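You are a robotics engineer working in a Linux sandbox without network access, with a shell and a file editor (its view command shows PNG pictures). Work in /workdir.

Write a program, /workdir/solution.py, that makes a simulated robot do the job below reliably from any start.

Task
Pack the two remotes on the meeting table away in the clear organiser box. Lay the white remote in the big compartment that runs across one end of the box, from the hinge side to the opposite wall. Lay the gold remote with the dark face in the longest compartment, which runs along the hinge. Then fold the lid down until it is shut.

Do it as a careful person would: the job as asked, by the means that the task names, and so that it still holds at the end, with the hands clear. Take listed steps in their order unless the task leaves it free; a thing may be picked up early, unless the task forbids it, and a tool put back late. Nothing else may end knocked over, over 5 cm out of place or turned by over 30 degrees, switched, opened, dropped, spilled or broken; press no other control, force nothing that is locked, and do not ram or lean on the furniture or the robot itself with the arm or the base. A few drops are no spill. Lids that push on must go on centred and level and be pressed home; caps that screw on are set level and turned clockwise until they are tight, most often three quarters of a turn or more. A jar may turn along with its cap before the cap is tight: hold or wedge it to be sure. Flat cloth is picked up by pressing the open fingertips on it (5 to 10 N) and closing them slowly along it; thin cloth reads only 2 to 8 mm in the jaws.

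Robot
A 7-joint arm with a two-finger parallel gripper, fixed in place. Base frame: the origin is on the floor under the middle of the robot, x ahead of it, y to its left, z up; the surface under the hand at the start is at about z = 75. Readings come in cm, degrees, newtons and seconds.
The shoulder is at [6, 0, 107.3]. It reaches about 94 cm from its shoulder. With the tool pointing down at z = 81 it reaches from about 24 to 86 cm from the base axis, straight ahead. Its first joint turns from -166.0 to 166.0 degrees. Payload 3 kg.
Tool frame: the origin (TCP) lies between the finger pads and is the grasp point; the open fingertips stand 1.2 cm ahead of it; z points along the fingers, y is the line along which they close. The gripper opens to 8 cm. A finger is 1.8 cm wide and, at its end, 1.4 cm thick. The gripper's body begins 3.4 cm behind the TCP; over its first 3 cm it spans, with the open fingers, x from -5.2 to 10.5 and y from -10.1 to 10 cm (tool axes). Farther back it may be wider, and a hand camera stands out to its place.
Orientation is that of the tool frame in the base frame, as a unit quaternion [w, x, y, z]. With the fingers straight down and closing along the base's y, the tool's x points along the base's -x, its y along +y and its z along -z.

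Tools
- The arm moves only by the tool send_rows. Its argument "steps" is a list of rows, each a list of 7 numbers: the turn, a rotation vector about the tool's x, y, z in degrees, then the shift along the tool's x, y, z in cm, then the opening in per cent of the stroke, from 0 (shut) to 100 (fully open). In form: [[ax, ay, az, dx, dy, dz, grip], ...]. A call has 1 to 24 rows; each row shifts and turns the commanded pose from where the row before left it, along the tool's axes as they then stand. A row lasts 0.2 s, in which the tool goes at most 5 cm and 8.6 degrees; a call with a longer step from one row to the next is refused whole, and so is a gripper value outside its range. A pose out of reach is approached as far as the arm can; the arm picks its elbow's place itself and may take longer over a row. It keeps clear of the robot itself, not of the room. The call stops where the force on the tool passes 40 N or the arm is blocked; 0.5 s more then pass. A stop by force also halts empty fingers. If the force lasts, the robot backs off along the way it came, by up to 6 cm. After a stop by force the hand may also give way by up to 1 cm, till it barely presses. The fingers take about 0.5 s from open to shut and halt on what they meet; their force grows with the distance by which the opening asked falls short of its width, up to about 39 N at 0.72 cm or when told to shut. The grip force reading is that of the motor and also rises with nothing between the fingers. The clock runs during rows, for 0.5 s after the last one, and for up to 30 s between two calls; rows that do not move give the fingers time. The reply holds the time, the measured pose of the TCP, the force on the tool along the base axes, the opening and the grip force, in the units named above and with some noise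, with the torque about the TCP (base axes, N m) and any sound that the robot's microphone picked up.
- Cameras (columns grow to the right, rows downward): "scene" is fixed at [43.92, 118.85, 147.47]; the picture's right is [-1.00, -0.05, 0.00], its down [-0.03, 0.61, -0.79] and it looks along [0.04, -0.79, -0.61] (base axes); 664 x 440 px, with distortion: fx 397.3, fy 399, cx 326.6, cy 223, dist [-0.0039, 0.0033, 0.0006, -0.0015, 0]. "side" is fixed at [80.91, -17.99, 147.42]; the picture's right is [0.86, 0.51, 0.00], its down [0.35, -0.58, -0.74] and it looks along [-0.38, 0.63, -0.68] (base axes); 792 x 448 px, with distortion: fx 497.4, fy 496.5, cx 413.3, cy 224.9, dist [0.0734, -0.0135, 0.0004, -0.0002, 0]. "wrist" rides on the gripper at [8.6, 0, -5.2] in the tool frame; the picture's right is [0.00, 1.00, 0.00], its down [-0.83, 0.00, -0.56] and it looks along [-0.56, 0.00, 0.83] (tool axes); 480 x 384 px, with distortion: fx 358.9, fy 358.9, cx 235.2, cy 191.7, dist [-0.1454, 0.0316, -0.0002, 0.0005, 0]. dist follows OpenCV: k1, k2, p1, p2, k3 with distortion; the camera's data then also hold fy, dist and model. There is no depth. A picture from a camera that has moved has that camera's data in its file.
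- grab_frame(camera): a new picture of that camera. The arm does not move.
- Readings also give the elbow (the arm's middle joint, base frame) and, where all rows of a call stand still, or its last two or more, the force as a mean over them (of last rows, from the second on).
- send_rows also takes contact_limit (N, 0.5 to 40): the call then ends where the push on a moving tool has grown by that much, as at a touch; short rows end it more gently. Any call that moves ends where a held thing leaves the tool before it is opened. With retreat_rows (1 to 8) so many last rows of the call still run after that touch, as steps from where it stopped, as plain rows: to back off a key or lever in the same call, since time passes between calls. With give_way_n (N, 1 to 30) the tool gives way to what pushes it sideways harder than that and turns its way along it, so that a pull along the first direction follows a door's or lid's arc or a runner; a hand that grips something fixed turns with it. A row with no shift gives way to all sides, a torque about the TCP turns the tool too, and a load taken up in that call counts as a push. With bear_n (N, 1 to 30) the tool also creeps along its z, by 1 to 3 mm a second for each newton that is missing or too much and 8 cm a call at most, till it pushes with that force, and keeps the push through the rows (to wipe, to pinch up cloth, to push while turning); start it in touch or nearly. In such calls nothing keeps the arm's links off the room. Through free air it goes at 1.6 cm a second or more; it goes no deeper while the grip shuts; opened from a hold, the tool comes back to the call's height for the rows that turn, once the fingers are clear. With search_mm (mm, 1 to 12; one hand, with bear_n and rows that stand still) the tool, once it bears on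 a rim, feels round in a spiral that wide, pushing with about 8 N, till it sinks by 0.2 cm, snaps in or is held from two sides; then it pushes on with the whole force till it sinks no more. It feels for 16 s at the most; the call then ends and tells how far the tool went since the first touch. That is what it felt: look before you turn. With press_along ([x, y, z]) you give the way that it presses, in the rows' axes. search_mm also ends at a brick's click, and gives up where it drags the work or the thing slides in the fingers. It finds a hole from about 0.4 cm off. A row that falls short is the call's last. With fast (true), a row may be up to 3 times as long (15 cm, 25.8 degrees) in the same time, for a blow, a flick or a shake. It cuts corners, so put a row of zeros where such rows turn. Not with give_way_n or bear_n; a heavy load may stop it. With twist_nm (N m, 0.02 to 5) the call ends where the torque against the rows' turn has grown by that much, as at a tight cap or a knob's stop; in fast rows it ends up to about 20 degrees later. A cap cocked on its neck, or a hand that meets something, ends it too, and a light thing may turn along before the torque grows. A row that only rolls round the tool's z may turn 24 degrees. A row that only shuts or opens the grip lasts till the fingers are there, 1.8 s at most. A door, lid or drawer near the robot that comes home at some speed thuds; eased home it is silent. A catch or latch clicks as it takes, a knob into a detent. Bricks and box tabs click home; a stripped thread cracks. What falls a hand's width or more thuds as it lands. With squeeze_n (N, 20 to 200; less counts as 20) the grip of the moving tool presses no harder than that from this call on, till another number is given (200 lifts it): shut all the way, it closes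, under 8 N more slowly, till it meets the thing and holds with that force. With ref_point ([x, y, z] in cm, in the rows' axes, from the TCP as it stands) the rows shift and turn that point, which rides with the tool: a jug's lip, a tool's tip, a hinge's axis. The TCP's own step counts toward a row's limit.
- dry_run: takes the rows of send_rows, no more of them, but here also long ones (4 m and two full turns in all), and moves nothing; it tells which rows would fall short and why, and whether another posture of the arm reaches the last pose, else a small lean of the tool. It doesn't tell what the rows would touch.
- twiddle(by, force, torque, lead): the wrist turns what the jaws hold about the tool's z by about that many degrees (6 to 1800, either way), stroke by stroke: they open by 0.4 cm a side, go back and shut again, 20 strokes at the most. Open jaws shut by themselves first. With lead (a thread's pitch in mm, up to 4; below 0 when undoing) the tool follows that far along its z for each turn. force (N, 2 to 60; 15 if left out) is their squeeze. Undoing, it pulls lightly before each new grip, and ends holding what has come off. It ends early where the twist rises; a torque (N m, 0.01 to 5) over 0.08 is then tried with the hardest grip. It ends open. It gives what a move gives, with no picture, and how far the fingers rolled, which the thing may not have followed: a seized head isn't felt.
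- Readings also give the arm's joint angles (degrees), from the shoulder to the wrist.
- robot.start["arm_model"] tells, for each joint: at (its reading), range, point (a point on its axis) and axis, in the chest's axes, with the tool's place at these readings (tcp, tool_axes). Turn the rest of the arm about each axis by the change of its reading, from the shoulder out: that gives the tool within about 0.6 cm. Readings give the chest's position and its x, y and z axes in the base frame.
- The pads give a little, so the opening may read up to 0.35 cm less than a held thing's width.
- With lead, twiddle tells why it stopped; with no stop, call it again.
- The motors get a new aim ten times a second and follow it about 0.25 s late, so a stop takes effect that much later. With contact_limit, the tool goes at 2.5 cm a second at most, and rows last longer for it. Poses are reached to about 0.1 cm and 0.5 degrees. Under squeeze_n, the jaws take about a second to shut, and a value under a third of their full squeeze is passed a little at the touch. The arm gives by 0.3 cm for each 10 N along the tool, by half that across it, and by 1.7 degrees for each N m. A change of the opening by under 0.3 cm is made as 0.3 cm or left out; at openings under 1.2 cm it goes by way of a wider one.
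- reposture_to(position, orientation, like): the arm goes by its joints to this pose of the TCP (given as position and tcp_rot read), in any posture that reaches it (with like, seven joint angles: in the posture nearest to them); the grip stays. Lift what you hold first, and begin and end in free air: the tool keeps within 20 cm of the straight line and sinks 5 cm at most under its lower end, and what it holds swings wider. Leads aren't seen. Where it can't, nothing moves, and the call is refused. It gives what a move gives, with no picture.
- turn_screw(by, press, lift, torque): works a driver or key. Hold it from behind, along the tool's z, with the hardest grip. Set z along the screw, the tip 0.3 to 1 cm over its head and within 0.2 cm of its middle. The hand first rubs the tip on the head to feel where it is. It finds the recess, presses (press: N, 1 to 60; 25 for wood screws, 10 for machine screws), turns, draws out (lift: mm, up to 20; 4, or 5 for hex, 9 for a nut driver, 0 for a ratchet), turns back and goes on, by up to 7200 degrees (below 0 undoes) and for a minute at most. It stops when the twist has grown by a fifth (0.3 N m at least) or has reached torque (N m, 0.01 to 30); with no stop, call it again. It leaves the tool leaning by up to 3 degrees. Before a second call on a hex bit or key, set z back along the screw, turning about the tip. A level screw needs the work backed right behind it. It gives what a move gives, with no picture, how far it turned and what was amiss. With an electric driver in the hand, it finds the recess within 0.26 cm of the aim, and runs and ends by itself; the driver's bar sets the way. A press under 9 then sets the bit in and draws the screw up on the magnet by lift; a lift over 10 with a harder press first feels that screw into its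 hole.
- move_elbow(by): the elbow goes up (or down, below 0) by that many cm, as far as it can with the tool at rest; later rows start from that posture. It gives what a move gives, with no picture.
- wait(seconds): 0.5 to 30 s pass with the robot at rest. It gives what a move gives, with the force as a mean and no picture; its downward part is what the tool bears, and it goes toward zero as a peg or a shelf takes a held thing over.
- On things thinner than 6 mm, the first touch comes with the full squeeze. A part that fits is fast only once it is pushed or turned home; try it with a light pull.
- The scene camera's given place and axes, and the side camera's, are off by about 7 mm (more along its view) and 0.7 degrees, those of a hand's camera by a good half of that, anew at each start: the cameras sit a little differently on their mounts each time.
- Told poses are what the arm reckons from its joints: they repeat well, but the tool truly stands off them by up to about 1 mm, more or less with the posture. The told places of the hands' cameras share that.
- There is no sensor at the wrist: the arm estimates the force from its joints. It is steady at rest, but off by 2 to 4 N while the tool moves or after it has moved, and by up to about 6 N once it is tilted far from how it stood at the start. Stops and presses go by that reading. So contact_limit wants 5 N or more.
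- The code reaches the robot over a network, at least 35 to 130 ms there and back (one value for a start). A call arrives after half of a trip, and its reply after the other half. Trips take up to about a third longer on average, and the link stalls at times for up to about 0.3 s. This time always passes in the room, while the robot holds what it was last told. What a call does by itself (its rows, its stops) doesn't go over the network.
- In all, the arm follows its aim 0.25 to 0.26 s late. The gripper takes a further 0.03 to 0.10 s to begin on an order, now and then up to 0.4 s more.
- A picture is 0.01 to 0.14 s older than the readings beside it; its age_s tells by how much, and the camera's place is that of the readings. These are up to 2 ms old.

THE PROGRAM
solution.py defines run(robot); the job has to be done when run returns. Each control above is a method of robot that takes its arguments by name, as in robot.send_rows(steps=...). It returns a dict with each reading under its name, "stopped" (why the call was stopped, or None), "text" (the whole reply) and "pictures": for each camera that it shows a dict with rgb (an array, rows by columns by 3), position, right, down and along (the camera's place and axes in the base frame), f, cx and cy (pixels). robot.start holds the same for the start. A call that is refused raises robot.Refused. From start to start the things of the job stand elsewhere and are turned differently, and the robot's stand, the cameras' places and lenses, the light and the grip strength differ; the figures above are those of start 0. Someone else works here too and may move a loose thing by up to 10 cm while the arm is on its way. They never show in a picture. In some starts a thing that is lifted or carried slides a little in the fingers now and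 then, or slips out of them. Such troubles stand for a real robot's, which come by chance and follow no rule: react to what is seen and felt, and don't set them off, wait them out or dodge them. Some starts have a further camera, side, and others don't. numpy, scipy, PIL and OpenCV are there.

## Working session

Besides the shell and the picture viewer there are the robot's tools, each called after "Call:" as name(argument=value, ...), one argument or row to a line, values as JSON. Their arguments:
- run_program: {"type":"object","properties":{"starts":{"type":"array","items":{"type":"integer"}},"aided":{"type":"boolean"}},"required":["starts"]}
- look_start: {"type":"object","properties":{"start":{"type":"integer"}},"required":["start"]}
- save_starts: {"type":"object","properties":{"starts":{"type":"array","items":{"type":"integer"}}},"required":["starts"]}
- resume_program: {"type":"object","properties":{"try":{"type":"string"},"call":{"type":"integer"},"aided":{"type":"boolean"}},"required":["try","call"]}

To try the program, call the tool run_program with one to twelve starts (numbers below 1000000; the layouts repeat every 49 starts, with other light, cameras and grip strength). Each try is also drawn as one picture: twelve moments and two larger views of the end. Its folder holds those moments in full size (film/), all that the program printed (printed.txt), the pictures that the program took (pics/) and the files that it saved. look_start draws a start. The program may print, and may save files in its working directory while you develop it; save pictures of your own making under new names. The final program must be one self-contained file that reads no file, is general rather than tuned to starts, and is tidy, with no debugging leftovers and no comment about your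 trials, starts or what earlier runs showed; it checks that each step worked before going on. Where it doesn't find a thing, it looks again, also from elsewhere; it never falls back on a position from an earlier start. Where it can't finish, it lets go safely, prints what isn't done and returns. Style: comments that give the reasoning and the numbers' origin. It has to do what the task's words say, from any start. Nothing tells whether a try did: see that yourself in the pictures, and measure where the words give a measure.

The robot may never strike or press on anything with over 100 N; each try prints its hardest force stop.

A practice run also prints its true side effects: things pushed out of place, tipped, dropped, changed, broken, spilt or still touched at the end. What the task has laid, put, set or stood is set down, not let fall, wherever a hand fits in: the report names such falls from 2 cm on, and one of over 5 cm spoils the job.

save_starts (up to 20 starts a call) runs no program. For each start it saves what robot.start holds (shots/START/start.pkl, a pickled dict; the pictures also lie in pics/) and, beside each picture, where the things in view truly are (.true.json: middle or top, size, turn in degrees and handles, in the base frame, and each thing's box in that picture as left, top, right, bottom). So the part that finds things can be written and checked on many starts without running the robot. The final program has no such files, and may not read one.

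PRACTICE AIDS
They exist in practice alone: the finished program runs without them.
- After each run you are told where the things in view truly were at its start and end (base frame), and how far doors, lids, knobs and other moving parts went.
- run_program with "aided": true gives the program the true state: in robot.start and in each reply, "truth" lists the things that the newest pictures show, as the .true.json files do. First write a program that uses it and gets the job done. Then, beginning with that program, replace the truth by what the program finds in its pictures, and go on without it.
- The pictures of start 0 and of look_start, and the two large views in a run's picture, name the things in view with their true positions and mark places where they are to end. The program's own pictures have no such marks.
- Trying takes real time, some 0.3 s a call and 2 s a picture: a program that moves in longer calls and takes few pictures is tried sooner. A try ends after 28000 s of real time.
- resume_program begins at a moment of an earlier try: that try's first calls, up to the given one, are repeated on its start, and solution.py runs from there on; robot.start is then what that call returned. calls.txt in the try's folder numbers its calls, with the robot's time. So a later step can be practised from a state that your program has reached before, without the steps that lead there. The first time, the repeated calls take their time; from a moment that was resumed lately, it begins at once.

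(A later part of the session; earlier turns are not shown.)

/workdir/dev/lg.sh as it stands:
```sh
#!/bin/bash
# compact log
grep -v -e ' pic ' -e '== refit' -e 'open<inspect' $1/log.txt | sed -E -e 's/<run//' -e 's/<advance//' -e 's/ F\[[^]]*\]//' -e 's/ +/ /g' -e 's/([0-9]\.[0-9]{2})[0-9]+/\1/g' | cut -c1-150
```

View /workdir/runs/043_start109/film.png

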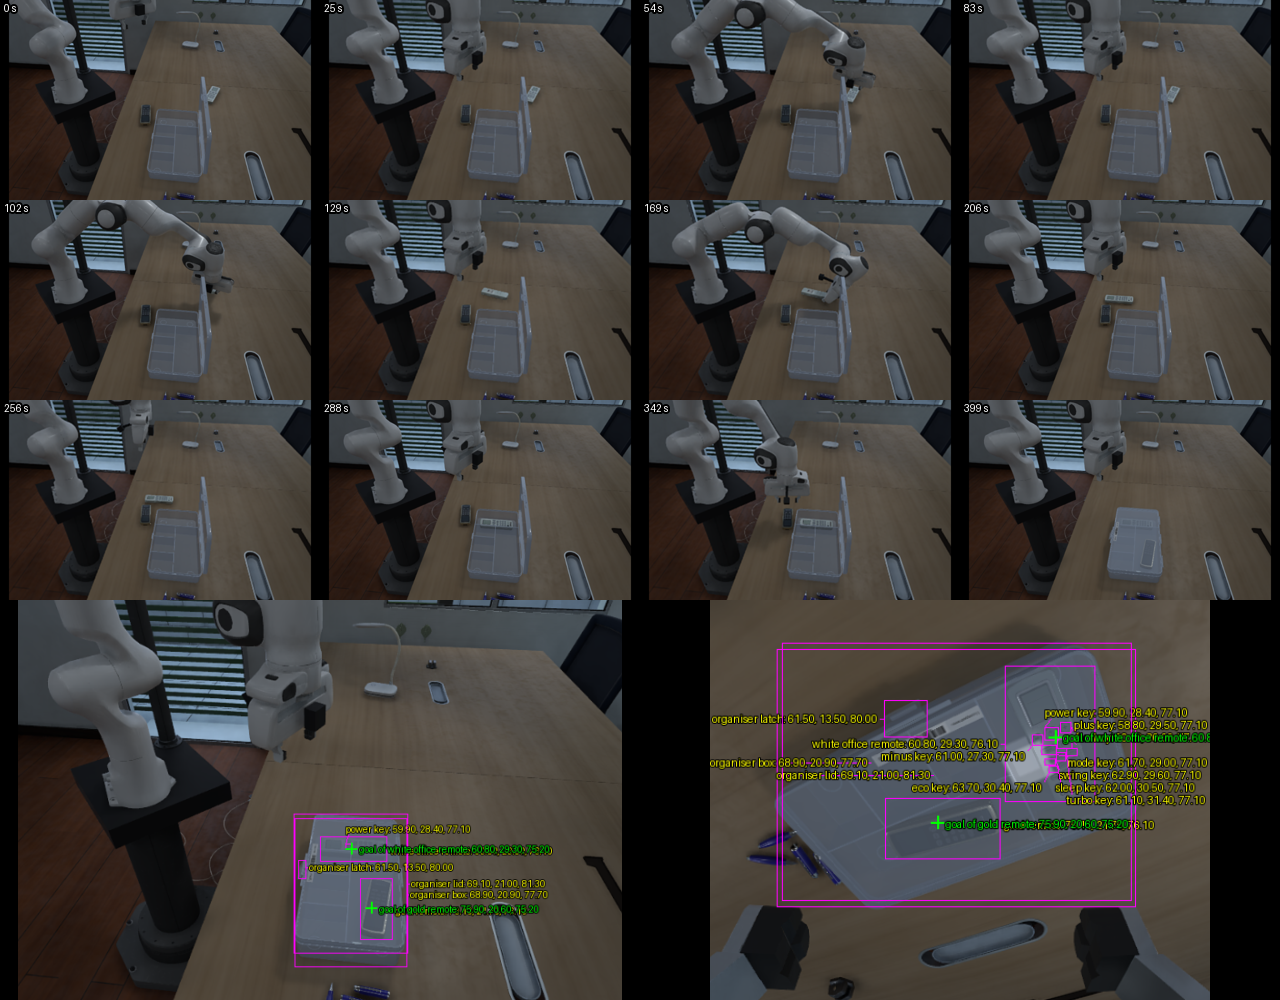

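Call:
run_program(
  starts=[112,113,116,118,120,121,123,124,126,127,128,129],
  aided=true,
)

```text
start 112: the program ran to its end; ended at 220 s after 106 calls; force stops 0; side effects: none; picture: runs/044_start112/film.png
truly, at the start (base frame, cm): white office remote middle [45.9, 63.6, 75.9], turned -168.0 degrees; organiser's left compartment top [63.7, 37.7, 75.2], turned -90.0 degrees; gold remote middle [40.7, 39.9, 75.9], turned 159.0 degrees; organiser's long back compartment top [68.2, 20.8, 75.2], turned -90.0 degrees; organiser lid middle [74.1, 26.0, 90.4], turned to 86.0 degrees (shut 0.0, open 191.0)
truly, at the end (base frame, cm): white office remote middle [63.3, 37.5, 76.1], turned -90.0 degrees; organiser's left compartment top [63.9, 37.7, 75.2], turned -90.0 degrees; gold remote middle [67.5, 19.1, 76.1], turned 173.0 degrees; organiser's long back compartment top [68.3, 20.8, 75.2], turned -90.0 degrees; organiser lid middle [63.8, 26.0, 81.3], turned to -0.0 degrees (shut 0.0, open 191.0); organiser latch middle [53.1, 26.0, 80.0], turned to 26.0 degrees (shut 0.0, open 80.0); organiser box middle [63.5, 26.0, 77.7], turned -90.0 degrees; power key middle [66.3, 18.4, 77.1], slid to -0.0 (shut 0.0, open 0.1); turbo key middle [66.4, 19.6, 77.1], slid to -0.0 (shut 0.0, open 0.1); lock key middle [66.7, 21.4, 77.1], slid to -0.0 (shut 0.0, open 0.1); plus key middle [67.1, 22.5, 77.1], slid to -0.0 (shut 0.0, open 0.1); fan key middle [67.4, 18.3, 77.1], slid to -0.0 (shut 0.0, open 0.1); lock key middle [59.3, 36.2, 77.1], slid to -0.0 (shut 0.0, open 0.1); mode key middle [68.6, 18.1, 77.1], slid to -0.0 (shut 0.0, open 0.1); minus key middle [68.8, 22.3, 77.1], slid to -0.0 (shut 0.0, open 0.1); light key middle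 [60.4, 36.2, 77.1], slid to -0.0 (shut 0.0, open 0.1)
truly, parts that move: organiser lid turns from 0 (shut) to 191 (open) degrees: 86 at the start, -0 to 86 on the way, -0 at the end; organiser latch turns from 0 (shut) to 80 (open) degrees: 26 at the start, 26 to 26 on the way, 26 at the end; plus key slides from 0 (shut) to 1 (open) mm: -0 at the start, -0 to -0 on the way, -0 at the end; mode key slides from 0 (shut) to 1 (open) mm: -0 at the start, -0 to -0 on the way, -0 at the end; swing key slides from 0 (shut) to 1 (open) mm: -0 at the start, -0 to -0 on the way, -0 at the end; fan key slides from 0 (shut) to 1 (open) mm: -0 at the start, -0 to -0 on the way, -0 at the end; eco key slides from 0 (shut) to 1 (open) mm: -0 at the start, -0 to -0 on the way, -0 at the end; sleep key slides from 0 (shut) to 1 (open) mm: -0 at the start, -0 to -0 on the way, -0 at the end

start 113: the program ran to its end; ended at 234 s after 144 calls; force stops 0; side effects: none; picture: runs/044_start113/film.png
truly, at the start (base frame, cm): white office remote middle [14.7, 74.5, 75.9], turned 6.0 degrees; organiser's left compartment top [42.3, 53.7, 75.2], turned 0.0 degrees; gold remote middle [57.7, 27.7, 75.9], turned 90.0 degrees; organiser's long back compartment top [59.2, 58.2, 75.2], turned 0.0 degrees; organiser lid middle [54.0, 64.1, 90.4], turned to 86.0 degrees (shut 0.0, open 191.0)
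truly, at the end (base frame, cm): white office remote middle [42.4, 53.5, 76.1], turned 0.0 degrees; organiser's left compartment top [42.3, 53.8, 75.2], turned 0.0 degrees; gold remote middle [60.2, 57.7, 76.1], turned 94.0 degrees; organiser's long back compartment top [59.2, 58.2, 75.2], turned 0.0 degrees; organiser lid middle [54.0, 53.7, 81.3], turned to -0.0 degrees (shut 0.0, open 191.0); organiser latch middle [54.0, 43.0, 80.0], turned to 26.0 degrees (shut 0.0, open 80.0); lock key middle [43.8, 49.5, 77.1], slid to -0.0 (shut 0.0, open 0.1); clean key middle [42.5, 49.5, 77.1], slid to -0.0 (shut 0.0, open 0.1); light key middle [43.7, 50.6, 77.1], slid to -0.0 (shut 0.0, open 0.1); timer key middle [41.2, 49.5, 77.1], slid to -0.0 (shut 0.0, open 0.1); quiet key middle [42.5, 50.6, 77.1], slid to -0.0 (shut 0.0, open 0.1); turbo key middle [43.7, 51.7, 77.1], slid to -0.0 (shut 0.0, open 0.1); eco key middle [41.2, 50.6, 77.1], slid to -0.0 (shut 0.0, open 0.1); sleep key middle [42.5, 51.7, 77.1], slid to -0.0 (shut 0.0, open 0.1); swing key middle [41.2, 51.7, 77.1], slid to -0.0 (shut 0.0, open 0.1); fan key middle [43.4, 53.0, 77.1], slid to -0.0 (shut 0.0, open 0.1)
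truly, parts that move: organiser lid turns from 0 (shut) to 191 (open) degrees: 86 at the start, -0 to 86 on the way, -0 at the end; organiser latch turns from 0 (shut) to 80 (open) degrees: 26 at the start, 26 to 26 on the way, 26 at the end; power key slides from 0 (shut) to 1 (open) mm: -0 at the start, -0 to -0 on the way, -0 at the end; turbo key slides from 0 (shut) to 1 (open) mm: -0 at the start, -0 to -0 on the way, -0 at the end; fan key slides from 0 (shut) to 1 (open) mm: -0 at the start, -0 to -0 on the way, -0 at the end; light key slides from 0 (shut) to 1 (open) mm: -0 at the start, -0 to -0 on the way, -0 at the end; sleep key slides from 0 (shut) to 1 (open) mm: -0 at the start, -0 to -0 on the way, -0 at the end; lock key slides from 0 (shut) to 1 (open) mm: -0 at the start, -0 to -0 on the way, -0 at the end
Mishap: stopped in row 5: the held thing left the tool; the commanded pose is now the measured one
Mishap: stopped in row 5: the held thing left the tool; the commanded pose is now the measured one

start 116: the program ran to its end; ended at 215 s after 103 calls; force stops 0; side effects: gold remote was let fall 4 cm into its place; picture: runs/044_start116/film.png
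truly, at the start (base frame, cm): white office remote middle [46.3, 70.4, 75.9], turned 36.0 degrees; organiser's left compartment top [58.7, 37.7, 75.2], turned -90.0 degrees; gold remote middle [39.1, 3.6, 75.9], turned 177.0 degrees; organiser's long back compartment top [63.2, 20.8, 75.2], turned -90.0 degrees; organiser lid middle [69.1, 26.0, 90.4], turned to 86.0 degrees (shut 0.0, open 191.0); organiser latch middle [67.0, 26.0, 101.0], turned to 26.0 degrees (shut 0.0, open 80.0); pen barrel middle [56.2, 0.9, 75.6], turned 176.0 degrees; pen barrel middle [58.7, -2.9, 75.6], turned 146.0 degrees; pen cap middle [61.1, 1.5, 75.8], turned 81.0 degrees; pen cap middle [63.1, 3.7, 75.8], turned -96.0 degrees
truly, at the end (base frame, cm): white office remote middle [58.6, 37.5, 76.1], turned -89.0 degrees; organiser's left compartment top [58.7, 37.7, 75.2], turned -90.0 degrees; gold remote middle [62.5, 21.8, 76.1], turned -9.0 degrees; organiser's long back compartment top [63.2, 20.8, 75.2], turned -90.0 degrees; organiser lid middle [58.7, 26.0, 81.3], turned to -0.0 degrees (shut 0.0, open 191.0); organiser latch middle [48.0, 25.9, 80.0], turned to 26.0 degrees (shut 0.0, open 80.0); organiser box middle [58.5, 26.0, 77.7], turned -90.0 degrees; timer key middle [61.0, 19.8, 77.1], slid to -0.0 (shut 0.0, open 0.1); eco key middle [61.2, 20.7, 77.1], slid to -0.0 (shut 0.0, open 0.1); minus key middle [61.1, 18.6, 77.1], slid to -0.0 (shut 0.0, open 0.1); swing key middle [61.3, 21.6, 77.1], slid to -0.0 (shut 0.0, open 0.1); mode key middle [61.5, 22.8, 77.1], slid to -0.0 (shut 0.0, open 0.1); clean key middle [62.2, 19.6, 77.1], slid to -0.0 (shut 0.0, open 0.1); quiet key middle [62.3, 20.5, 77.1], slid to -0.0 (shut 0.0, open 0.1); sleep key middle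 [62.5, 21.5, 77.1], slid to -0.0 (shut 0.0, open 0.1); fan key middle [62.7, 22.6, 77.1], slid to -0.0 (shut 0.0, open 0.1)
truly, parts that move: organiser lid turns from 0 (shut) to 191 (open) degrees: 86 at the start, -0 to 86 on the way, -0 at the end; organiser latch turns from 0 (shut) to 80 (open) degrees: 26 at the start, 26 to 26 on the way, 26 at the end; minus key slides from 0 (shut) to 1 (open) mm: -0 at the start, -0 to -0 on the way, -0 at the end; plus key slides from 0 (shut) to 1 (open) mm: -0 at the start, -0 to -0 on the way, -0 at the end; timer key slides from 0 (shut) to 1 (open) mm: -0 at the start, -0 to -0 on the way, -0 at the end; clean key slides from 0 (shut) to 1 (open) mm: -0 at the start, -0 to -0 on the way, -0 at the end; lock key slides from 0 (shut) to 1 (open) mm: -0 at the start, -0 to -0 on the way, -0 at the end; quiet key slides from 0 (shut) to 1 (open) mm: -0 at the start, -0 to -0 on the way, -0 at the end

start 118: the program ran to its end; ended at 236 s after 117 calls; force stops 0; side effects: gold remote was let fall 4 cm into its place; picture: runs/044_start118/film.png
truly, at the start (base frame, cm): white office remote middle [70.9, 60.7, 75.9], turned -28.0 degrees; organiser's left compartment top [58.7, 42.7, 75.2], turned -90.0 degrees; gold remote middle [39.8, 51.6, 75.9], turned -76.0 degrees; organiser's long back compartment top [63.2, 25.8, 75.2], turned -90.0 degrees; organiser lid middle [69.1, 31.0, 90.4], turned to 86.0 degrees (shut 0.0, open 191.0); organiser latch middle [67.0, 31.0, 101.0], turned to 26.0 degrees (shut 0.0, open 80.0)
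truly, at the end (base frame, cm): white office remote middle [58.7, 42.2, 76.1], turned -90.0 degrees; organiser's left compartment top [58.6, 42.7, 75.2], turned -90.0 degrees; gold remote middle [62.3, 27.1, 76.1], turned 175.0 degrees; organiser's long back compartment top [63.1, 25.9, 75.2], turned -90.0 degrees; organiser lid middle [58.6, 31.0, 81.3], turned to -0.0 degrees (shut 0.0, open 191.0); organiser latch middle [47.9, 31.0, 80.0], turned to 26.0 degrees (shut 0.0, open 80.0); organiser box middle [58.4, 31.0, 77.7], turned -90.0 degrees; power key middle [61.1, 26.3, 77.1], slid to -0.0 (shut 0.0, open 0.1); turbo key middle [61.2, 27.5, 77.1], slid to -0.0 (shut 0.0, open 0.1); light key middle [61.3, 28.4, 77.1], slid to -0.0 (shut 0.0, open 0.1); fan key middle [62.2, 26.3, 77.1], slid to -0.0 (shut 0.0, open 0.1); plus key middle [61.7, 30.5, 77.1], slid to -0.0 (shut 0.0, open 0.1); mode key middle [63.4, 26.2, 77.1], slid to -0.0 (shut 0.0, open 0.1); swing key middle [63.5, 27.3, 77.1], slid to -0.0 (shut 0.0, open 0.1); minus key middle [63.5, 30.3, 77.1], slid to -0.0 (shut 0.0, open 0.1); lock key middle [54.7, 40.9, 77.1], slid to -0.0 (shut 0.0, open 0.1)
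truly, parts that move: organiser lid turns from 0 (shut) to 191 (open) degrees: 86 at the start, -0 to 86 on the way, -0 at the end; organiser latch turns from 0 (shut) to 80 (open) degrees: 26 at the start, 26 to 26 on the way, 26 at the end; power key slides from 0 (shut) to 1 (open) mm: -0 at the start, -0 to -0 on the way, -0 at the end; turbo key slides from 0 (shut) to 1 (open) mm: -0 at the start, -0 to -0 on the way, -0 at the end; light key slides from 0 (shut) to 1 (open) mm: -0 at the start, -0 to -0 on the way, -0 at the end; lock key slides from 0 (shut) to 1 (open) mm: -0 at the start, -0 to -0 on the way, -0 at the end; fan key slides from 0 (shut) to 1 (open) mm: -0 at the start, -0 to -0 on the way, -0 at the end; sleep key slides from 0 (shut) to 1 (open) mm: -0 at the start, -0 to -0 on the way, -0 at the end

start 120: the program ran to its end; ended at 186 s after 96 calls; force stops 0; side effects: gold remote was let fall 3 cm into its place; picture: runs/044_start120/film.png
truly, at the start (base frame, cm): white office remote middle [37.1, 68.8, 75.9], turned -43.0 degrees; organiser's left compartment top [58.7, 42.7, 75.2], turned -90.0 degrees; gold remote middle [40.1, 44.1, 75.9], turned -81.0 degrees; organiser's long back compartment top [63.2, 25.8, 75.2], turned -90.0 degrees; organiser lid middle [69.1, 31.0, 90.4], turned to 86.0 degrees (shut 0.0, open 191.0); organiser latch middle [67.0, 31.0, 101.0], turned to 26.0 degrees (shut 0.0, open 80.0)
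truly, at the end (base frame, cm): white office remote middle [58.9, 42.7, 76.1], turned -90.0 degrees; organiser's left compartment top [58.9, 42.7, 75.2], turned -90.0 degrees; gold remote middle [62.9, 27.3, 76.1], turned 175.0 degrees; organiser's long back compartment top [63.3, 25.8, 75.2], turned -90.0 degrees; organiser lid middle [58.8, 31.0, 81.3], turned to -0.0 degrees (shut 0.0, open 191.0); organiser latch middle [48.1, 31.0, 80.0], turned to 26.0 degrees (shut 0.0, open 80.0); organiser box middle [58.5, 31.0, 77.7], turned -90.0 degrees; power key middle [61.6, 26.6, 77.1], slid to -0.0 (shut 0.0, open 0.1); light key middle [61.8, 28.7, 77.1], slid to -0.0 (shut 0.0, open 0.1); fan key middle [62.8, 26.5, 77.1], slid to -0.0 (shut 0.0, open 0.1); plus key middle [62.2, 30.7, 77.1], slid to -0.0 (shut 0.0, open 0.1); mode key middle [63.9, 26.4, 77.1], slid to -0.0 (shut 0.0, open 0.1); minus key middle [64.0, 30.5, 77.1], slid to -0.0 (shut 0.0, open 0.1); lock key middle [54.9, 41.4, 77.1], slid to -0.0 (shut 0.0, open 0.1); light key middle [56.0, 41.4, 77.1], slid to -0.0 (shut 0.0, open 0.1); turbo key middle [57.1, 41.4, 77.1], slid to -0.0 (shut 0.0, open 0.1)
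truly, parts that move: organiser lid turns from 0 (shut) to 191 (open) degrees: 86 at the start, -0 to 86 on the way, -0 at the end; organiser latch turns from 0 (shut) to 80 (open) degrees: 26 at the start, 26 to 26 on the way, 26 at the end; power key slides from 0 (shut) to 1 (open) mm: -0 at the start, -0 to -0 on the way, -0 at the end; turbo key slides from 0 (shut) to 1 (open) mm: -0 at the start, -0 to -0 on the way, -0 at the end; light key slides from 0 (shut) to 1 (open) mm: -0 at the start, -0 to -0 on the way, -0 at the end; lock key slides from 0 (shut) to 1 (open) mm: -0 at the start, -0 to -0 on the way, -0 at the end; fan key slides from 0 (shut) to 1 (open) mm: -0 at the start, -0 to -0 on the way, -0 at the end; plus key slides from 0 (shut) to 1 (open) mm: -0 at the start, -0 to -0 on the way, -0 at the end

start 121: the program ran to its end; ended at 215 s after 127 calls; force stops 0; side effects: gold remote was let fall 4 cm into its place; picture: runs/044_start121/film.png
truly, at the start (base frame, cm): white office remote middle [36.4, 54.4, 75.9], turned -135.0 degrees; organiser's left compartment top [60.8, 29.3, 75.2], turned -45.0 degrees; gold remote middle [46.4, 9.2, 75.9], turned 33.0 degrees; organiser's long back compartment top [75.9, 20.5, 75.2], turned -45.0 degrees; organiser lid middle [76.4, 28.4, 90.4], turned to 86.0 degrees (shut 0.0, open 191.0); organiser latch middle [74.9, 26.9, 101.0], turned to 26.0 degrees (shut 0.0, open 80.0); fan key middle [45.9, 9.9, 76.9], slid to -0.0 (shut 0.0, open 0.1); mode key middle [45.0, 9.2, 76.9], slid to -0.0 (shut 0.0, open 0.1); power key middle [46.9, 10.5, 76.9], slid to -0.0 (shut 0.0, open 0.1); swing key middle [45.6, 8.3, 76.9], slid to -0.0 (shut 0.0, open 0.1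)
truly, at the end (base frame, cm): white office remote middle [60.9, 29.1, 76.1], turned -45.0 degrees; organiser's left compartment top [60.9, 29.3, 75.2], turned -45.0 degrees; gold remote middle [75.1, 20.7, 76.1], turned 37.0 degrees; organiser's long back compartment top [76.0, 20.6, 75.2], turned -45.0 degrees; organiser lid middle [69.1, 21.0, 81.3], turned to -0.0 degrees (shut 0.0, open 191.0); organiser latch middle [61.6, 13.5, 80.0], turned to 26.0 degrees (shut 0.0, open 80.0); lock key middle [59.0, 25.4, 77.1], slid to -0.0 (shut 0.0, open 0.1); clean key middle [58.1, 26.3, 77.1], slid to -0.0 (shut 0.0, open 0.1); light key middle [59.8, 26.1, 77.1], slid to -0.0 (shut 0.0, open 0.1); timer key middle [57.2, 27.2, 77.1], slid to -0.0 (shut 0.0, open 0.1); quiet key middle [58.9, 27.0, 77.1], slid to -0.0 (shut 0.0, open 0.1); turbo key middle [60.5, 26.9, 77.1], slid to -0.0 (shut 0.0, open 0.1); eco key middle [58.0, 27.9, 77.1], slid to -0.0 (shut 0.0, open 0.1); sleep key middle [59.6, 27.8, 77.1], slid to -0.0 (shut 0.0, open 0.1); swing key middle [58.7, 28.7, 77.1], slid to -0.0 (shut 0.0, open 0.1); fan key middle [61.2, 28.1, 77.1], slid to -0.0 (shut 0.0, open 0.1)
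truly, parts that move: organiser lid turns from 0 (shut) to 191 (open) degrees: 86 at the start, -0 to 86 on the way, -0 at the end; organiser latch turns from 0 (shut) to 80 (open) degrees: 26 at the start, 26 to 26 on the way, 26 at the end; fan key slides from 0 (shut) to 1 (open) mm: -0 at the start, -0 to -0 on the way, -0 at the end; mode key slides from 0 (shut) to 1 (open) mm: -0 at the start, -0 to -0 on the way, -0 at the end; power key slides from 0 (shut) to 1 (open) mm: -0 at the start, -0 to -0 on the way, -0 at the end; swing key slides from 0 (shut) to 1 (open) mm: -0 at the start, -0 to -0 on the way, -0 at the end; plus key slides from 0 (shut) to 1 (open) mm: -0 at the start, -0 to -0 on the way, -0 at the end; minus key slides from 0 (shut) to 1 (open) mm: -0 at the start, -0 to -0 on the way, -0 at the end
Mishap: stopped in row 12: the held thing left the tool; the commanded pose is now the measured one

start 123: the program ran to its end; ended at 181 s after 114 calls; force stops 0; side effects: gold remote was let fall 4 cm into its place; picture: runs/044_start123/film.png
truly, at the start (base frame, cm): white office remote middle [2.8, 69.7, 75.9], turned 140.0 degrees; organiser's left compartment top [14.9, 68.2, 75.2], turned -45.0 degrees; gold remote middle [19.7, 27.8, 75.9], turned -153.0 degrees; organiser's long back compartment top [29.9, 59.4, 75.2], turned -45.0 degrees; organiser lid middle [30.5, 67.3, 90.4], turned to 86.0 degrees (shut 0.0, open 191.0); organiser latch middle [29.0, 65.8, 101.0], turned to 26.0 degrees (shut 0.0, open 80.0); organiser box middle [22.9, 59.7, 77.7], turned -45.0 degrees; minus key middle [19.0, 31.2, 76.9], slid to -0.0 (shut 0.0, open 0.1); timer key middle [19.7, 30.3, 76.9], slid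 to -0.0 (shut 0.0, open 0.1); plus key middle [17.4, 30.3, 76.9], slid to -0.0 (shut 0.0, open 0.1); clean key middle [18.7, 29.8, 76.9], slid to -0.0 (shut 0.0, open 0.1); eco key middle [20.2, 29.5, 76.9], slid to -0.0 (shut 0.0, open 0.1); lock key middle [17.7, 29.3, 76.9], slid to -0.0 (shut 0.0, open 0.1); quiet key middle [19.1, 28.9, 76.9], slid to -0.0 (shut 0.0, open 0.1); swing key middle [20.6, 28.6, 76.9], slid to -0.0 (shut 0.0, open 0.1); light key middle [18.1, 28.4, 76.9], slid to -0.0 (shut 0.0, open 0.1)
truly, at the end (base frame, cm): white office remote middle [14.5, 67.7, 76.1], turned 134.0 degrees; organiser's left compartment top [14.9, 68.2, 75.2], turned -45.0 degrees; gold remote middle [28.5, 60.0, 76.1], turned -140.0 degrees; organiser's long back compartment top [29.9, 59.4, 75.2], turned -45.0 degrees; organiser lid middle [23.1, 59.9, 81.3], turned to -0.0 degrees (shut 0.0, open 191.0); organiser latch middle [15.6, 52.3, 80.0], turned to 26.0 degrees (shut 0.0, open 80.0); organiser box middle [22.9, 59.7, 77.7], turned -45.0 degrees; power key middle [28.2, 58.6, 77.1], slid to -0.0 (shut 0.0, open 0.1); lock key middle [26.2, 60.9, 77.1], slid to -0.0 (shut 0.0, open 0.1); fan key middle [29.1, 59.3, 77.1], slid to -0.0 (shut 0.0, open 0.1); sleep key middle [28.3, 60.2, 77.1], slid to -0.0 (shut 0.0, open 0.1); plus key middle [25.7, 61.9, 77.1], slid to -0.0 (shut 0.0, open 0.1); mode key middle [29.9, 60.1, 77.1], slid to -0.0 (shut 0.0, open 0.1); minus key middle [27.1, 63.1, 77.1], slid to -0.0 (shut 0.0, open 0.1); minus key middle [14.7, 65.8, 77.1], slid to -0.0 (shut 0.0, open 0.1); power key middle [13.7, 66.9, 77.1], slid to -0.0 (shut 0.0, open 0.1)
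truly, parts that move: organiser lid turns from 0 (shut) to 191 (open) degrees: 86 at the start, -0 to 86.3 on the way, -0 at the end; organiser latch turns from 0 (shut) to 80 (open) degrees: 26 at the start, 26 to 26 on the way, 26 at the end; minus key slides from 0 (shut) to 1 (open) mm: -0 at the start, -0 to -0 on the way, -0 at the end; timer key slides from 0 (shut) to 1 (open) mm: -0 at the start, -0 to -0 on the way, -0 at the end; plus key slides from 0 (shut) to 1 (open) mm: -0 at the start, -0 to -0 on the way, -0 at the end; clean key slides from 0 (shut) to 1 (open) mm: -0 at the start, -0 to -0 on the way, -0 at the end; eco key slides from 0 (shut) to 1 (open) mm: -0 at the start, -0 to -0 on the way, -0 at the end; lock key slides from 0 (shut) to 1 (open) mm: -0 at the start, -0 to -0 on the way, -0 at the end
Mishap: stopped in row 5: the held thing left the tool; the commanded pose is now the measured one

start 124: the program ran to its end; ended at 192 s after 96 calls; force stops 0; side effects: none; picture: runs/044_start124/film.png
truly, at the start (base frame, cm): white office remote middle [36.6, 65.7, 75.9], turned 60.0 degrees; organiser's left compartment top [53.7, 42.7, 75.2], turned -90.0 degrees; gold remote middle [36.6, 35.5, 75.9], turned -24.0 degrees; organiser's long back compartment top [58.2, 25.8, 75.2], turned -90.0 degrees; organiser lid middle [64.1, 31.0, 90.4], turned to 86.0 degrees (shut 0.0, open 191.0)
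truly, at the end (base frame, cm): white office remote middle [53.8, 43.0, 76.1], turned 92.0 degrees; organiser's left compartment top [53.8, 42.7, 75.2], turned -90.0 degrees; gold remote middle [57.8, 25.4, 76.1], turned 174.0 degrees; organiser's long back compartment top [58.2, 25.8, 75.2], turned -90.0 degrees; organiser lid middle [53.7, 31.0, 81.3], turned to -0.0 degrees (shut 0.0, open 191.0); organiser latch middle [43.0, 31.0, 80.0], turned to 26.0 degrees (shut 0.0, open 80.0); organiser box middle [53.5, 31.0, 77.7], turned -90.0 degrees; power key middle [56.6, 24.7, 77.1], slid to -0.0 (shut 0.0, open 0.1); turbo key middle [56.7, 25.9, 77.1], slid to -0.0 (shut 0.0, open 0.1); light key middle [56.8, 26.8, 77.1], slid to -0.0 (shut 0.0, open 0.1); fan key middle [57.7, 24.6, 77.1], slid to -0.0 (shut 0.0, open 0.1); sleep key middle [57.8, 25.7, 77.1], slid to -0.0 (shut 0.0, open 0.1); plus key middle [57.3, 28.8, 77.1], slid to -0.0 (shut 0.0, open 0.1); quiet key middle [58.0, 26.7, 77.1], slid to -0.0 (shut 0.0, open 0.1); mode key middle [58.9, 24.5, 77.1], slid to -0.0 (shut 0.0, open 0.1); eco key middle [59.1, 26.5, 77.1], slid to -0.0 (shut 0.0, open 0.1)
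truly, parts that move: organiser lid turns from 0 (shut) to 191 (open) degrees: 86 at the start, -0 to 86 on the way, -0 at the end; organiser latch turns from 0 (shut) to 80 (open) degrees: 26 at the start, 26 to 26 on the way, 26 at the end; plus key slides from 0 (shut) to 1 (open) mm: -0 at the start, -0 to -0 on the way, -0 at the end; lock key slides from 0 (shut) to 1 (open) mm: -0 at the start, -0 to -0 on the way, -0 at the end; light key slides from 0 (shut) to 1 (open) mm: -0 at the start, -0 to -0 on the way, -0 at the end; turbo key slides from 0 (shut) to 1 (open) mm: -0 at the start, -0 to -0 on the way, -0 at the end; clean key slides from 0 (shut) to 1 (open) mm: -0 at the start, -0 to -0 on the way, -0 at the end; power key slides from 0 (shut) to 1 (open) mm: -0 at the start, -0 to -0 on the way, -0 at the end

start 126: the program ran to its end; ended at 195 s after 101 calls; force stops 0; side effects: gold remote was let fall 3 cm into its place; picture: runs/044_start126/film.png
truly, at the start (base frame, cm): white office remote middle [59.5, -41.7, 75.9], turned 164.0 degrees; organiser's left compartment top [37.7, -53.7, 75.2], turned 180.0 degrees; gold remote middle [16.4, -30.5, 75.9], turned -156.0 degrees; organiser's long back compartment top [20.8, -58.2, 75.2], turned 180.0 degrees; organiser lid middle [26.0, -64.1, 90.4], turned to 86.0 degrees (shut 0.0, open 191.0); organiser latch middle [26.0, -62.0, 101.0], turned to 26.0 degrees (shut 0.0, open 80.0); pen barrel middle [0.9, -51.1, 75.6], turned 86.0 degrees; pen cap middle [1.5, -56.1, 75.8], turned -9.0 degrees; pen cap middle [3.8, -58.1, 75.8], turned 174.0 degrees; pen barrel middle [-2.9, -53.7, 75.6], turned 56.0 degrees
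truly, at the end (base frame, cm): white office remote middle [37.7, -53.1, 76.1], turned -179.0 degrees; organiser's left compartment top [37.7, -53.8, 75.2], turned 180.0 degrees; gold remote middle [21.7, -57.3, 76.1], turned -96.0 degrees; organiser's long back compartment top [20.8, -58.2, 75.2], turned 180.0 degrees; organiser lid middle [26.0, -53.7, 81.3], turned to -0.0 degrees (shut 0.0, open 191.0); organiser latch middle [26.0, -43.1, 80.0], turned to 26.0 degrees (shut 0.0, open 80.0); organiser box middle [26.0, -53.5, 77.7], turned 180.0 degrees; timer key middle [19.7, -55.9, 77.1], slid to -0.0 (shut 0.0, open 0.1); mode key middle [22.7, -56.2, 77.1], slid to -0.0 (shut 0.0, open 0.1); minus key middle [18.5, -56.0, 77.1], slid to -0.0 (shut 0.0, open 0.1); quiet key middle [20.5, -57.1, 77.1], slid to -0.0 (shut 0.0, open 0.1); fan key middle [22.6, -57.4, 77.1], slid to -0.0 (shut 0.0, open 0.1); lock key middle [36.4, -49.1, 77.1], slid to -0.0 (shut 0.0, open 0.1); plus key middle [18.3, -57.8, 77.1], slid to -0.0 (shut 0.0, open 0.1); lock key middle [19.4, -58.2, 77.1], slid to -0.0 (shut 0.0, open 0.1); light key middle [36.4, -50.2, 77.1], slid to -0.0 (shut 0.0, open 0.1)
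truly, parts that move: organiser lid turns from 0 (shut) to 191 (open) degrees: 86 at the start, -0 to 86 on the way, -0 at the end; organiser latch turns from 0 (shut) to 80 (open) degrees: 26 at the start, 26 to 26 on the way, 26 at the end; mode key slides from 0 (shut) to 1 (open) mm: -0 at the start, -0 to -0 on the way, -0 at the end; fan key slides from 0 (shut) to 1 (open) mm: -0 at the start, -0 to -0 on the way, -0 at the end; power key slides from 0 (shut) to 1 (open) mm: -0 at the start, -0 to -0 on the way, -0 at the end; minus key slides from 0 (shut) to 1 (open) mm: -0 at the start, -0 to -0 on the way, -0 at the end; plus key slides from 0 (shut) to 1 (open) mm: -0 at the start, -0 to -0 on the way, -0 at the end; swing key slides from 0 (shut) to 1 (open) mm: -0 at the start, -0 to -0 on the way, -0 at the end

start 127: the program ran to its end; ended at 150 s after 90 calls; force stops 0; side effects: gold remote was let fall 4 cm into its place; picture: runs/044_start127/film.png
truly, at the start (base frame, cm): white office remote middle [38.3, 46.5, 75.9], turned -7.0 degrees; organiser's left compartment top [53.7, 42.7, 75.2], turned -90.0 degrees; gold remote middle [34.7, 26.9, 75.9], turned 45.0 degrees; organiser's long back compartment top [58.2, 25.8, 75.2], turned -90.0 degrees; organiser lid middle [64.1, 31.0, 90.4], turned to 86.0 degrees (shut 0.0, open 191.0); organiser latch middle [62.0, 31.0, 101.0], turned to 26.0 degrees (shut 0.0, open 80.0); pen barrel middle [53.8, 2.1, 75.6], turned 146.0 degrees; pen barrel middle [51.2, 5.9, 75.6], turned 176.0 degrees; pen cap middle [56.1, 6.5, 75.8], turned 81.0 degrees; pen cap middle [58.1, 8.7, 75.8], turned -96.0 degrees
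truly, at the end (base frame, cm): white office remote middle [53.4, 42.7, 76.1], turned -90.0 degrees; organiser's left compartment top [53.8, 42.6, 75.2], turned -90.0 degrees; gold remote middle [57.3, 26.8, 76.1], turned -6.0 degrees; organiser's long back compartment top [58.2, 25.8, 75.2], turned -90.0 degrees; organiser lid middle [53.7, 30.9, 81.3], turned to -0.0 degrees (shut 0.0, open 191.0); organiser latch middle [43.0, 30.9, 80.0], turned to 26.0 degrees (shut 0.0, open 80.0); organiser box middle [53.5, 30.9, 77.7], turned -90.0 degrees; timer key middle [55.9, 24.8, 77.1], slid to -0.0 (shut 0.0, open 0.1); minus key middle [56.0, 23.6, 77.1], slid to -0.0 (shut 0.0, open 0.1); mode key middle [56.2, 27.8, 77.1], slid to -0.0 (shut 0.0, open 0.1); clean key middle [57.1, 24.6, 77.1], slid to -0.0 (shut 0.0, open 0.1); quiet key middle [57.2, 25.6, 77.1], slid to -0.0 (shut 0.0, open 0.1); sleep key middle [57.3, 26.5, 77.1], slid to -0.0 (shut 0.0, open 0.1); fan key middle [57.4, 27.7, 77.1], slid to -0.0 (shut 0.0, open 0.1); plus key middle [57.8, 23.5, 77.1], slid to -0.0 (shut 0.0, open 0.1); lock key middle [58.2, 24.5, 77.1], slid to -0.0 (shut 0.0, open 0.1)
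truly, parts that move: organiser lid turns from 0 (shut) to 191 (open) degrees: 86 at the start, -0 to 86 on the way, -0 at the end; organiser latch turns from 0 (shut) to 80 (open) degrees: 26 at the start, 26 to 26 on the way, 26 at the end; fan key slides from 0 (shut) to 1 (open) mm: -0 at the start, -0 to -0 on the way, -0 at the end; mode key slides from 0 (shut) to 1 (open) mm: -0 at the start, -0 to -0 on the way, -0 at the end; plus key slides from 0 (shut) to 1 (open) mm: -0 at the start, -0 to -0 on the way, -0 at the end; power key slides from 0 (shut) to 1 (open) mm: -0 at the start, -0 to -0 on the way, -0 at the end; minus key slides from 0 (shut) to 1 (open) mm: -0 at the start, -0 to -0 on the way, -0 at the end; lock key slides from 0 (shut) to 1 (open) mm: -0 at the start, -0 to -0 on the way, -0 at the end

start 128: the program ran to its end; ended at 440 s after 208 calls; force stops 0; side effects: none; picture: runs/044_start128/film.png
truly, at the start (base frame, cm): white office remote middle [44.2, 61.8, 75.9], turned -2.0 degrees; organiser's left compartment top [58.7, 42.7, 75.2], turned -90.0 degrees; gold remote middle [38.0, 36.8, 75.9], turned 117.0 degrees; organiser's long back compartment top [63.2, 25.8, 75.2], turned -90.0 degrees; organiser lid middle [69.1, 31.0, 90.4], turned to 86.0 degrees (shut 0.0, open 191.0); organiser latch middle [67.0, 31.0, 101.0], turned to 26.0 degrees (shut 0.0, open 80.0)
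truly, at the end (base frame, cm): white office remote middle [57.6, 43.3, 76.1], turned -90.0 degrees; organiser's left compartment top [57.0, 43.6, 75.2], turned -90.0 degrees; gold remote middle [62.1, 22.7, 76.1], turned 6.0 degrees; organiser's long back compartment top [61.3, 26.7, 75.2], turned -90.0 degrees; organiser lid middle [56.9, 31.8, 81.3], turned to -0.0 degrees (shut 0.0, open 191.0); organiser latch middle [46.2, 31.9, 80.0], turned to 26.4 degrees (shut 0.0, open 80.0); organiser box middle [56.6, 31.8, 77.7], turned -90.0 degrees; mode key middle [60.9, 23.4, 77.1], slid to -0.0 (shut 0.0, open 0.1); swing key middle [61.0, 22.2, 77.1], slid to -0.0 (shut 0.0, open 0.1); eco key middle [61.1, 21.3, 77.1], slid to -0.0 (shut 0.0, open 0.1); timer key middle [61.2, 20.3, 77.1], slid to -0.0 (shut 0.0, open 0.1); fan key middle [62.0, 23.5, 77.1], slid to -0.0 (shut 0.0, open 0.1); minus key middle [61.6, 19.3, 77.1], slid to -0.0 (shut 0.0, open 0.1); quiet key middle [62.3, 21.4, 77.1], slid to -0.0 (shut 0.0, open 0.1); clean key middle [62.4, 20.5, 77.1], slid to -0.0 (shut 0.0, open 0.1); power key middle [63.2, 23.6, 77.1], slid to -0.0 (shut 0.0, open 0.1)
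truly, parts that move: organiser lid turns from 0 (shut) to 191 (open) degrees: 86 at the start, -0 to 191.9 on the way, -0 at the end; organiser latch turns from 0 (shut) to 80 (open) degrees: 26 at the start, 26 to 26.4 on the way, 26.4 at the end; timer key slides from 0 (shut) to 1 (open) mm: -0 at the start, -0 to -0 on the way, -0 at the end; eco key slides from 0 (shut) to 1 (open) mm: -0 at the start, -0 to -0 on the way, -0 at the end; swing key slides from 0 (shut) to 1 (open) mm: -0 at the start, -0 to -0 on the way, -0 at the end; minus key slides from 0 (shut) to 1 (open) mm: -0 at the start, -0 to -0 on the way, -0 at the end; mode key slides from 0 (shut) to 1 (open) mm: -0 at the start, -0 to -0 on the way, -0 at the end; clean key slides from 0 (shut) to 1 (open) mm: -0 at the start, -0 to -0 on the way, -0 at the end
Mishap: stopped in row 14: the held thing left the tool; the commanded pose is now the measured one
Mishap: stopped in row 5: the held thing left the tool; the commanded pose is now the measured one
Mishap: stopped in row 18: the held thing left the tool; the commanded pose is now the measured one
Mishap: stopped in row 10: the held thing left the tool; the commanded pose is now the measured one

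start 129: the program ran to its end; ended at 294 s after 166 calls; force stops 0; side effects: none; picture: runs/044_start129/film.png
truly, at the start (base frame, cm): white office remote middle [62.0, -46.5, 75.9], turned 179.0 degrees; organiser's left compartment top [37.7, -58.7, 75.2], turned 180.0 degrees; gold remote middle [5.8, -34.8, 75.9], turned 88.0 degrees; organiser's long back compartment top [20.8, -63.2, 75.2], turned 180.0 degrees; organiser lid middle [26.0, -69.1, 90.4], turned to 86.0 degrees (shut 0.0, open 191.0); organiser latch middle [26.0, -67.0, 101.0], turned to 26.0 degrees (shut 0.0, open 80.0)
truly, at the end (base frame, cm): white office remote middle [37.7, -58.7, 76.1], turned -177.0 degrees; organiser's left compartment top [37.7, -58.8, 75.2], turned 180.0 degrees; gold remote middle [21.5, -64.2, 76.1], turned 83.0 degrees; organiser lid middle [26.0, -58.7, 81.3], turned to -0.0 degrees (shut 0.0, open 191.0); organiser latch middle [26.0, -48.1, 80.0], turned to 26.0 degrees (shut 0.0, open 80.0); organiser box middle [26.0, -58.5, 77.7], turned 180.0 degrees; lock key middle [36.2, -54.9, 77.1], slid to -0.0 (shut 0.0, open 0.1); power key middle [20.8, -62.9, 77.1], slid to -0.0 (shut 0.0, open 0.1); light key middle [36.3, -55.9, 77.1], slid to -0.0 (shut 0.0, open 0.1); plus key middle [24.9, -63.7, 77.1], slid to -0.0 (shut 0.0, open 0.1); clean key middle [37.5, -54.8, 77.1], slid to -0.0 (shut 0.0, open 0.1); fan key middle [20.7, -64.1, 77.1], slid to -0.0 (shut 0.0, open 0.1); turbo key middle [36.3, -57.0, 77.1], slid to -0.0 (shut 0.0, open 0.1); quiet key middle [37.5, -55.9, 77.1], slid to -0.0 (shut 0.0, open 0.1); timer key middle [38.7, -54.7, 77.1], slid to -0.0 (shut 0.0, open 0.1); sleep key middle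 [37.6, -56.9, 77.1], slid to -0.0 (shut 0.0, open 0.1)
truly, parts that move: organiser lid turns from 0 (shut) to 191 (open) degrees: 86 at the start, -0 to 86.1 on the way, -0 at the end; organiser latch turns from 0 (shut) to 80 (open) degrees: 26 at the start, 26 to 26 on the way, 26 at the end; plus key slides from 0 (shut) to 1 (open) mm: -0 at the start, -0 to -0 on the way, -0 at the end; power key slides from 0 (shut) to 1 (open) mm: -0 at the start, -0 to -0 on the way, -0 at the end; minus key slides from 0 (shut) to 1 (open) mm: -0 at the start, -0 to -0 on the way, -0 at the end; lock key slides from 0 (shut) to 1 (open) mm: -0 at the start, -0 to -0 on the way, -0 at the end; swing key slides from 0 (shut) to 1 (open) mm: -0 at the start, -0 to -0 on the way, -0 at the end; quiet key slides from 0 (shut) to 1 (open) mm: -0 at the start, -0 to -0 on the way, -0 at the end
Mishap: stopped in row 5: the held thing left the tool; the commanded pose is now the measured one
Mishap: stopped in row 5: the held thing left the tool; the commanded pose is now the measured one
Mishap: stopped in row 3: the held thing left the tool; the commanded pose is now the measured one
Mishap: stopped in row 5: the held thing left the tool; the commanded pose is now the measured one
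```

```bash
cd /workdir/dev; python3 sm.py 044 | grep start | sed 's/Mishap: stopped in row//g; s/the held thing left the tool; the commanded p[o]*/slip/g' | cut -c1-420; grep -h boxcheck ../runs/044*/log.txt | tr -d '[]' | awk '{m=$5; if($6<m)m=$6; if($7<m)m=$7; n++; if($2>0.8)hi++; if(m>2.0) print $2, m} END{print n, hi}' | sort -r | tr '\n' ';'; echo; ./lg.sh ../runs/044_start128 | sed -n '/laying height 3/,$p' | grep -vE "met |label|in place|==|lid seen" | sed -E 's/ q\[[^]]*\]//' | cut -c1-150 | head -120
```

```text
044_start112 h1.6 grip free h4.0 grip h4.0 free hold54 m34 thud@99:swing_lid<fold untw
044_start113 h1.9 grip [36: 5: slip] h1.6 grip [57: 5: slip] h1.6 grip h1.6 untw h4.0 grip hold54 m45 untw
044_start116 h1.5 grip untw h4.0 grip free hold54 m31 untw
044_start118 slide touch@28:slide<adv h1.6 grip free h4.0 grip hold54 m37 untw
044_start120 h1.6 grip free h4.0 grip hold54 m37 thud@89:swing_lid<fold untw
044_start121 h1.6 grip [35: 12: slip] h1.6 grip h1.5 h4.0 grip h3.9 hold54 m40 thud@120:swing_lid<fold untw
044_start123 h1.6 grip untw h4.0 grip [62: 5: slip] h4.0 grip hold54 m38 thud@107:swing_lid<fold untw
044_start124 h1.6 grip untw free h4.0 grip hold54 m31 untw
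044_start126 h1.6 grip untw h4.0 grip free hold54 m26 untw
044_start127 h1.6 grip h4.0 grip hold54 m31 untw
044_start128 h1.6 grip [35: 14: slip] free h4.0 grip [59: 5: slip] free h4.0 grip h4.1 [89: 18: slip] free h4.0 grip [118: 10: slip] untw free h3.8 grip h3.8 untw hold-12 m39 free hold54 m36 untw
044_start129 h1.6 grip [30: 5: slip] h1.6 grip [52: 5: slip] h1.6 grip [79: 3: slip] h1.6 grip untw h4.0 grip [140: 5: slip] untw hold54 m24 untw
84 68;0.58 9.5;0.56 5.1;0.55 7.;0.53 3.9;0.53 3.4;0.51 9.4;0.45 18.8;0.44 20.8;
 laying height 3.84
#136 t294.3 open<approach<take<pack n1 p[58.2, 15.63, 106.98] w6.71 
#138 t299.5 go<approach<take<pack n22 p[55.02, 16.68, 96.46] w6.71 
#139 t302.5 go<approach<take<pack n12 p[56.36, 17.18, 91.25] w6.71 
 lid 96.6 box [58.4 31. ] 0 | [ 0.4 11.4 76.1] 1 0 | [-1.8 -8.1 81.2] 88 0
 close look 0.83 0.14 0.46
#141 t303.8 take<pack n3 p[56.3, 17.17, 85.28] w6.71 
 lid 191.9 box [57.2 31. ] 0 | [ 1. 11.4 76.1] 0 0 | [-1.2 -8.1 81.2] 88 0
#142 t305.8 feel<take<pack n7 p[56.23, 17.31, 82.29] w6.71 
#143 t307.2 open<take<pack n1 p[56.25, 17.26, 82.32] w4.68 
 lid 191.9 box [57.2 31. ] 0 | [ 1. 11.4 76.1] 0 0 | [-1. -8.1 81.2] 89 1
 grip -1.0 1.6 6.7 [5.66 0. 0.78] 
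#145 t308.8 back_off<take<pack n5 p[56.27, 17.18, 88.73] w4.68 
 lid 191.9 box [57.2 31. ] 0 | [ 1. 11.4 76.1] 0 0 | [-1. -8.2 87.6] 89 1
 boxcheck [1.14 0.71 0.65] [1.2 5.4 4.9]
 boxcheck [0.53 0.51 0.38] [3.4 7.9 7. ]
 in hand 0.99 [-0. -0. 0.] [ 0. -0.01 -0. ]
#150 t313.0 go<pack n9 p[61.74, 17.25, 89.3] w4.63 
 lid 191.9 box [57.2 31. ] 0 | [ 1. 11.4 76.1] 0 0 | [ 4.8 -9.1 85.9] 111 42
 in hand 0.84 [ 0.09 -0. -0.16] [0. 1.51 0. ]
 laying height 3.79
#154 t316.5 go<pack n3 p[61.69, 17.51, 89.28] w4.63 
 lid 191.9 box [57.2 31. ] 0 | [ 1. 11.4 76.1] 0 0 | [ 4.6 -8.7 86.1] 110 41
 in hand 0.84 [-0. -0. -0.01] [ 0. -0.07 -0. ]
#156 t319.9 feel<pack n14 p[62.2, 17.49, 82.98] w4.65 
 lid 191.9 box [57.2 31. ] 0 | [ 1. 11.4 76.1] 0 0 | [ 5.1 -8.7 79.8] 110 41
#157 t321.3 open<let_go<pack n3 p[62.19, 17.51, 82.85] w5.25 
 lid 191.9 box [57.2 31. ] 0 | [ 1. 11.4 76.1] 0 0 | [ 5.5 -9.2 76.1] 97 0
#158 t322.9 back_off<let_go<pack n5 p[61.6, 17.57, 89.22] w5.25 
#159 t325.2 reposture<untwist<inspect n8 p[61.72, 17.57, 115.03] w5.25 
#160 t329.6 reposture_to reposture<reposture<untwist<inspect n0 p[48.94, 13.59, 114.94] w5.25 
#162 t331.9 go<inspect n8 p[47.12, 24.69, 107.09] w5.25 
 hold -12 38.80 [ 7.78 25.42 -14.2 82.32 60.33 76.12 79.15] [ 0.79 -0. -0.62]
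#165 t337.3 reposture<begin_swing<raise_lid<fold_lid n2 p[47.12, 24.66, 115.04] w8.01 
#166 t339.9 reposture_to reposture<reposture<begin_swing<raise_lid<fold_lid n0 p[77.46, 10.2, 115.03] w8.01 
 boxcheck [1.14 0.74 0.65] [0. 4.2 4.8]
 boxcheck [0.93 0.71 0.65] [ 0. 6.6 10.2]
#170 t341.9 open<begin_swing<raise_lid<fold_lid n1 p[77.37, 10.23, 114.96] w5.2 
#171 t344.8 begin_swing<raise_lid<fold_lid n12 p[77.39, 10.16, 80.74] w5.2 
#172 t347.2 feel<<genexpr><raise_lid<fold_lid n9 p[77.38, 10.2, 76.72] w5.2 
#173 t348.9 feel<<genexpr><raise_lid<fold_lid n6 p[77.38, 12.73, 76.69] w5.2 
#174 t353.9 raise_lid<fold_lid n22 p[75.67, 13.56, 87.58] w5.2 
 lid 113.6 box [56.6 31.9] 0 | [ 1. 11.4 76.1] 0 0 | [ 5.5 -9.2 76.1] 96 0
#175 t357.6 raise_lid<fold_lid n16 p[73.87, 13.55, 95.82] w5.2 
 lid 96.5 box [56.6 31.9] 0 | [ 1. 11.4 76.1] 0 0 | [ 5.5 -9.2 76.1] 96 0
#176 t362.2 raise_lid<fold_lid n20 p[71.01, 13.48, 96.12] w5.2 
 lid 86.3 box [56.6 31.9] 0 | [ 1. 11.4 76.1] 0 0 | [ 5.5 -9.2 76.1] 96 0
#177 t364.0 raise_lid<fold_lid n6 p[72.93, 9.56, 96.18] w5.2 
#179 t369.2 go<inspect n22 p[54.64, 19.73, 106.92] w5.2 
#180 t371.6 go<inspect n9 p[46.04, 24.55, 107.07] w5.2 
#186 t381.8 looks_at<examine<find n3 p[55.5, 19.07, 106.93] w8.01 
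 examine gold 0.67 [ 5.65 -8.98 76.8 ]
#189 t386.4 looks_at<examine<find n14 p[63.75, 13.98, 107.08] w8.01 
 examine free gold 0.83 (array([ 5.45, -9.03, 77.22]), array([-0.01, 0.14, 0.99])) 
 hold 54 35.66 [ 38.05 19.23 -7.25 83.56 -2.98 68.82 -57.93] [ 0. -0.17 -0.98]
#191 t409.0 reposture<begin_swing<swing_lid<fold_lid n2 p[63.7, 14.02, 115.03] w8.01 
#192 t411.4 reposture_to reposture<reposture<begin_swing<swing_lid<fold_lid n0 p[65.51, 35.28, 114.97] w8.01 
 boxcheck [1.07 0.71 0.59] [0. 4.2 8.9]
 boxcheck [0.9 0.62 0.57] [ 0. 6.6 10.2]
#196 t414.1 open<begin_swing<swing_lid<fold_lid n1 p[65.43, 35.36, 114.97] w5.2 
#197 t415.2 begin_swing<swing_lid<fold_lid n3 p[65.48, 35.38, 106.38] w5.2 
#198 t417.0 swing_lid<fold_lid n6 p[67.87, 35.34, 100.13] w5.2 
#199 t422.0 swing_lid<fold_lid n22 p[53.25, 35.44, 95.94] w5.2 
 lid 42.4 box [56.6 31.9] 0 | [ 1. 11.4 76.1] 0 0 | [ 5.5 -9.2 76.1] 96 0
#200 t426.3 swing_lid<fold_lid n19 p[47.88, 35.17, 84.55] w5.2 
 lid 5.0 box [56.6 31.8] 0 | [ 0.9 11.5 76.1] 0 0 | [ 5.4 -9.2 76.1] 96 0
#201 t431.3 swing_lid<fold_lid n22 p[45.22, 35.41, 82.76] w5.2 
 lid -0.0 box [56.6 31.9] 0 | [ 0.9 11.4 76.1] 0 0 | [ 5.4 -9.2 76.1] 96 0
#202 t432.4 swing_lid<fold_lid n3 p[44.59, 35.26, 83.28] w5.2 
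#203 t434.6 reposture<untwist<inspect n8 p[44.49, 35.29, 115.1] w5.2 
#204 t437.1 reposture_to reposture<reposture<untwist<inspect n0 p[39.24, 30.39, 115.02] w5.2 
#206 t439.4 go<inspect n8 p[45.43, 25.24, 106.99] w5.2 
```

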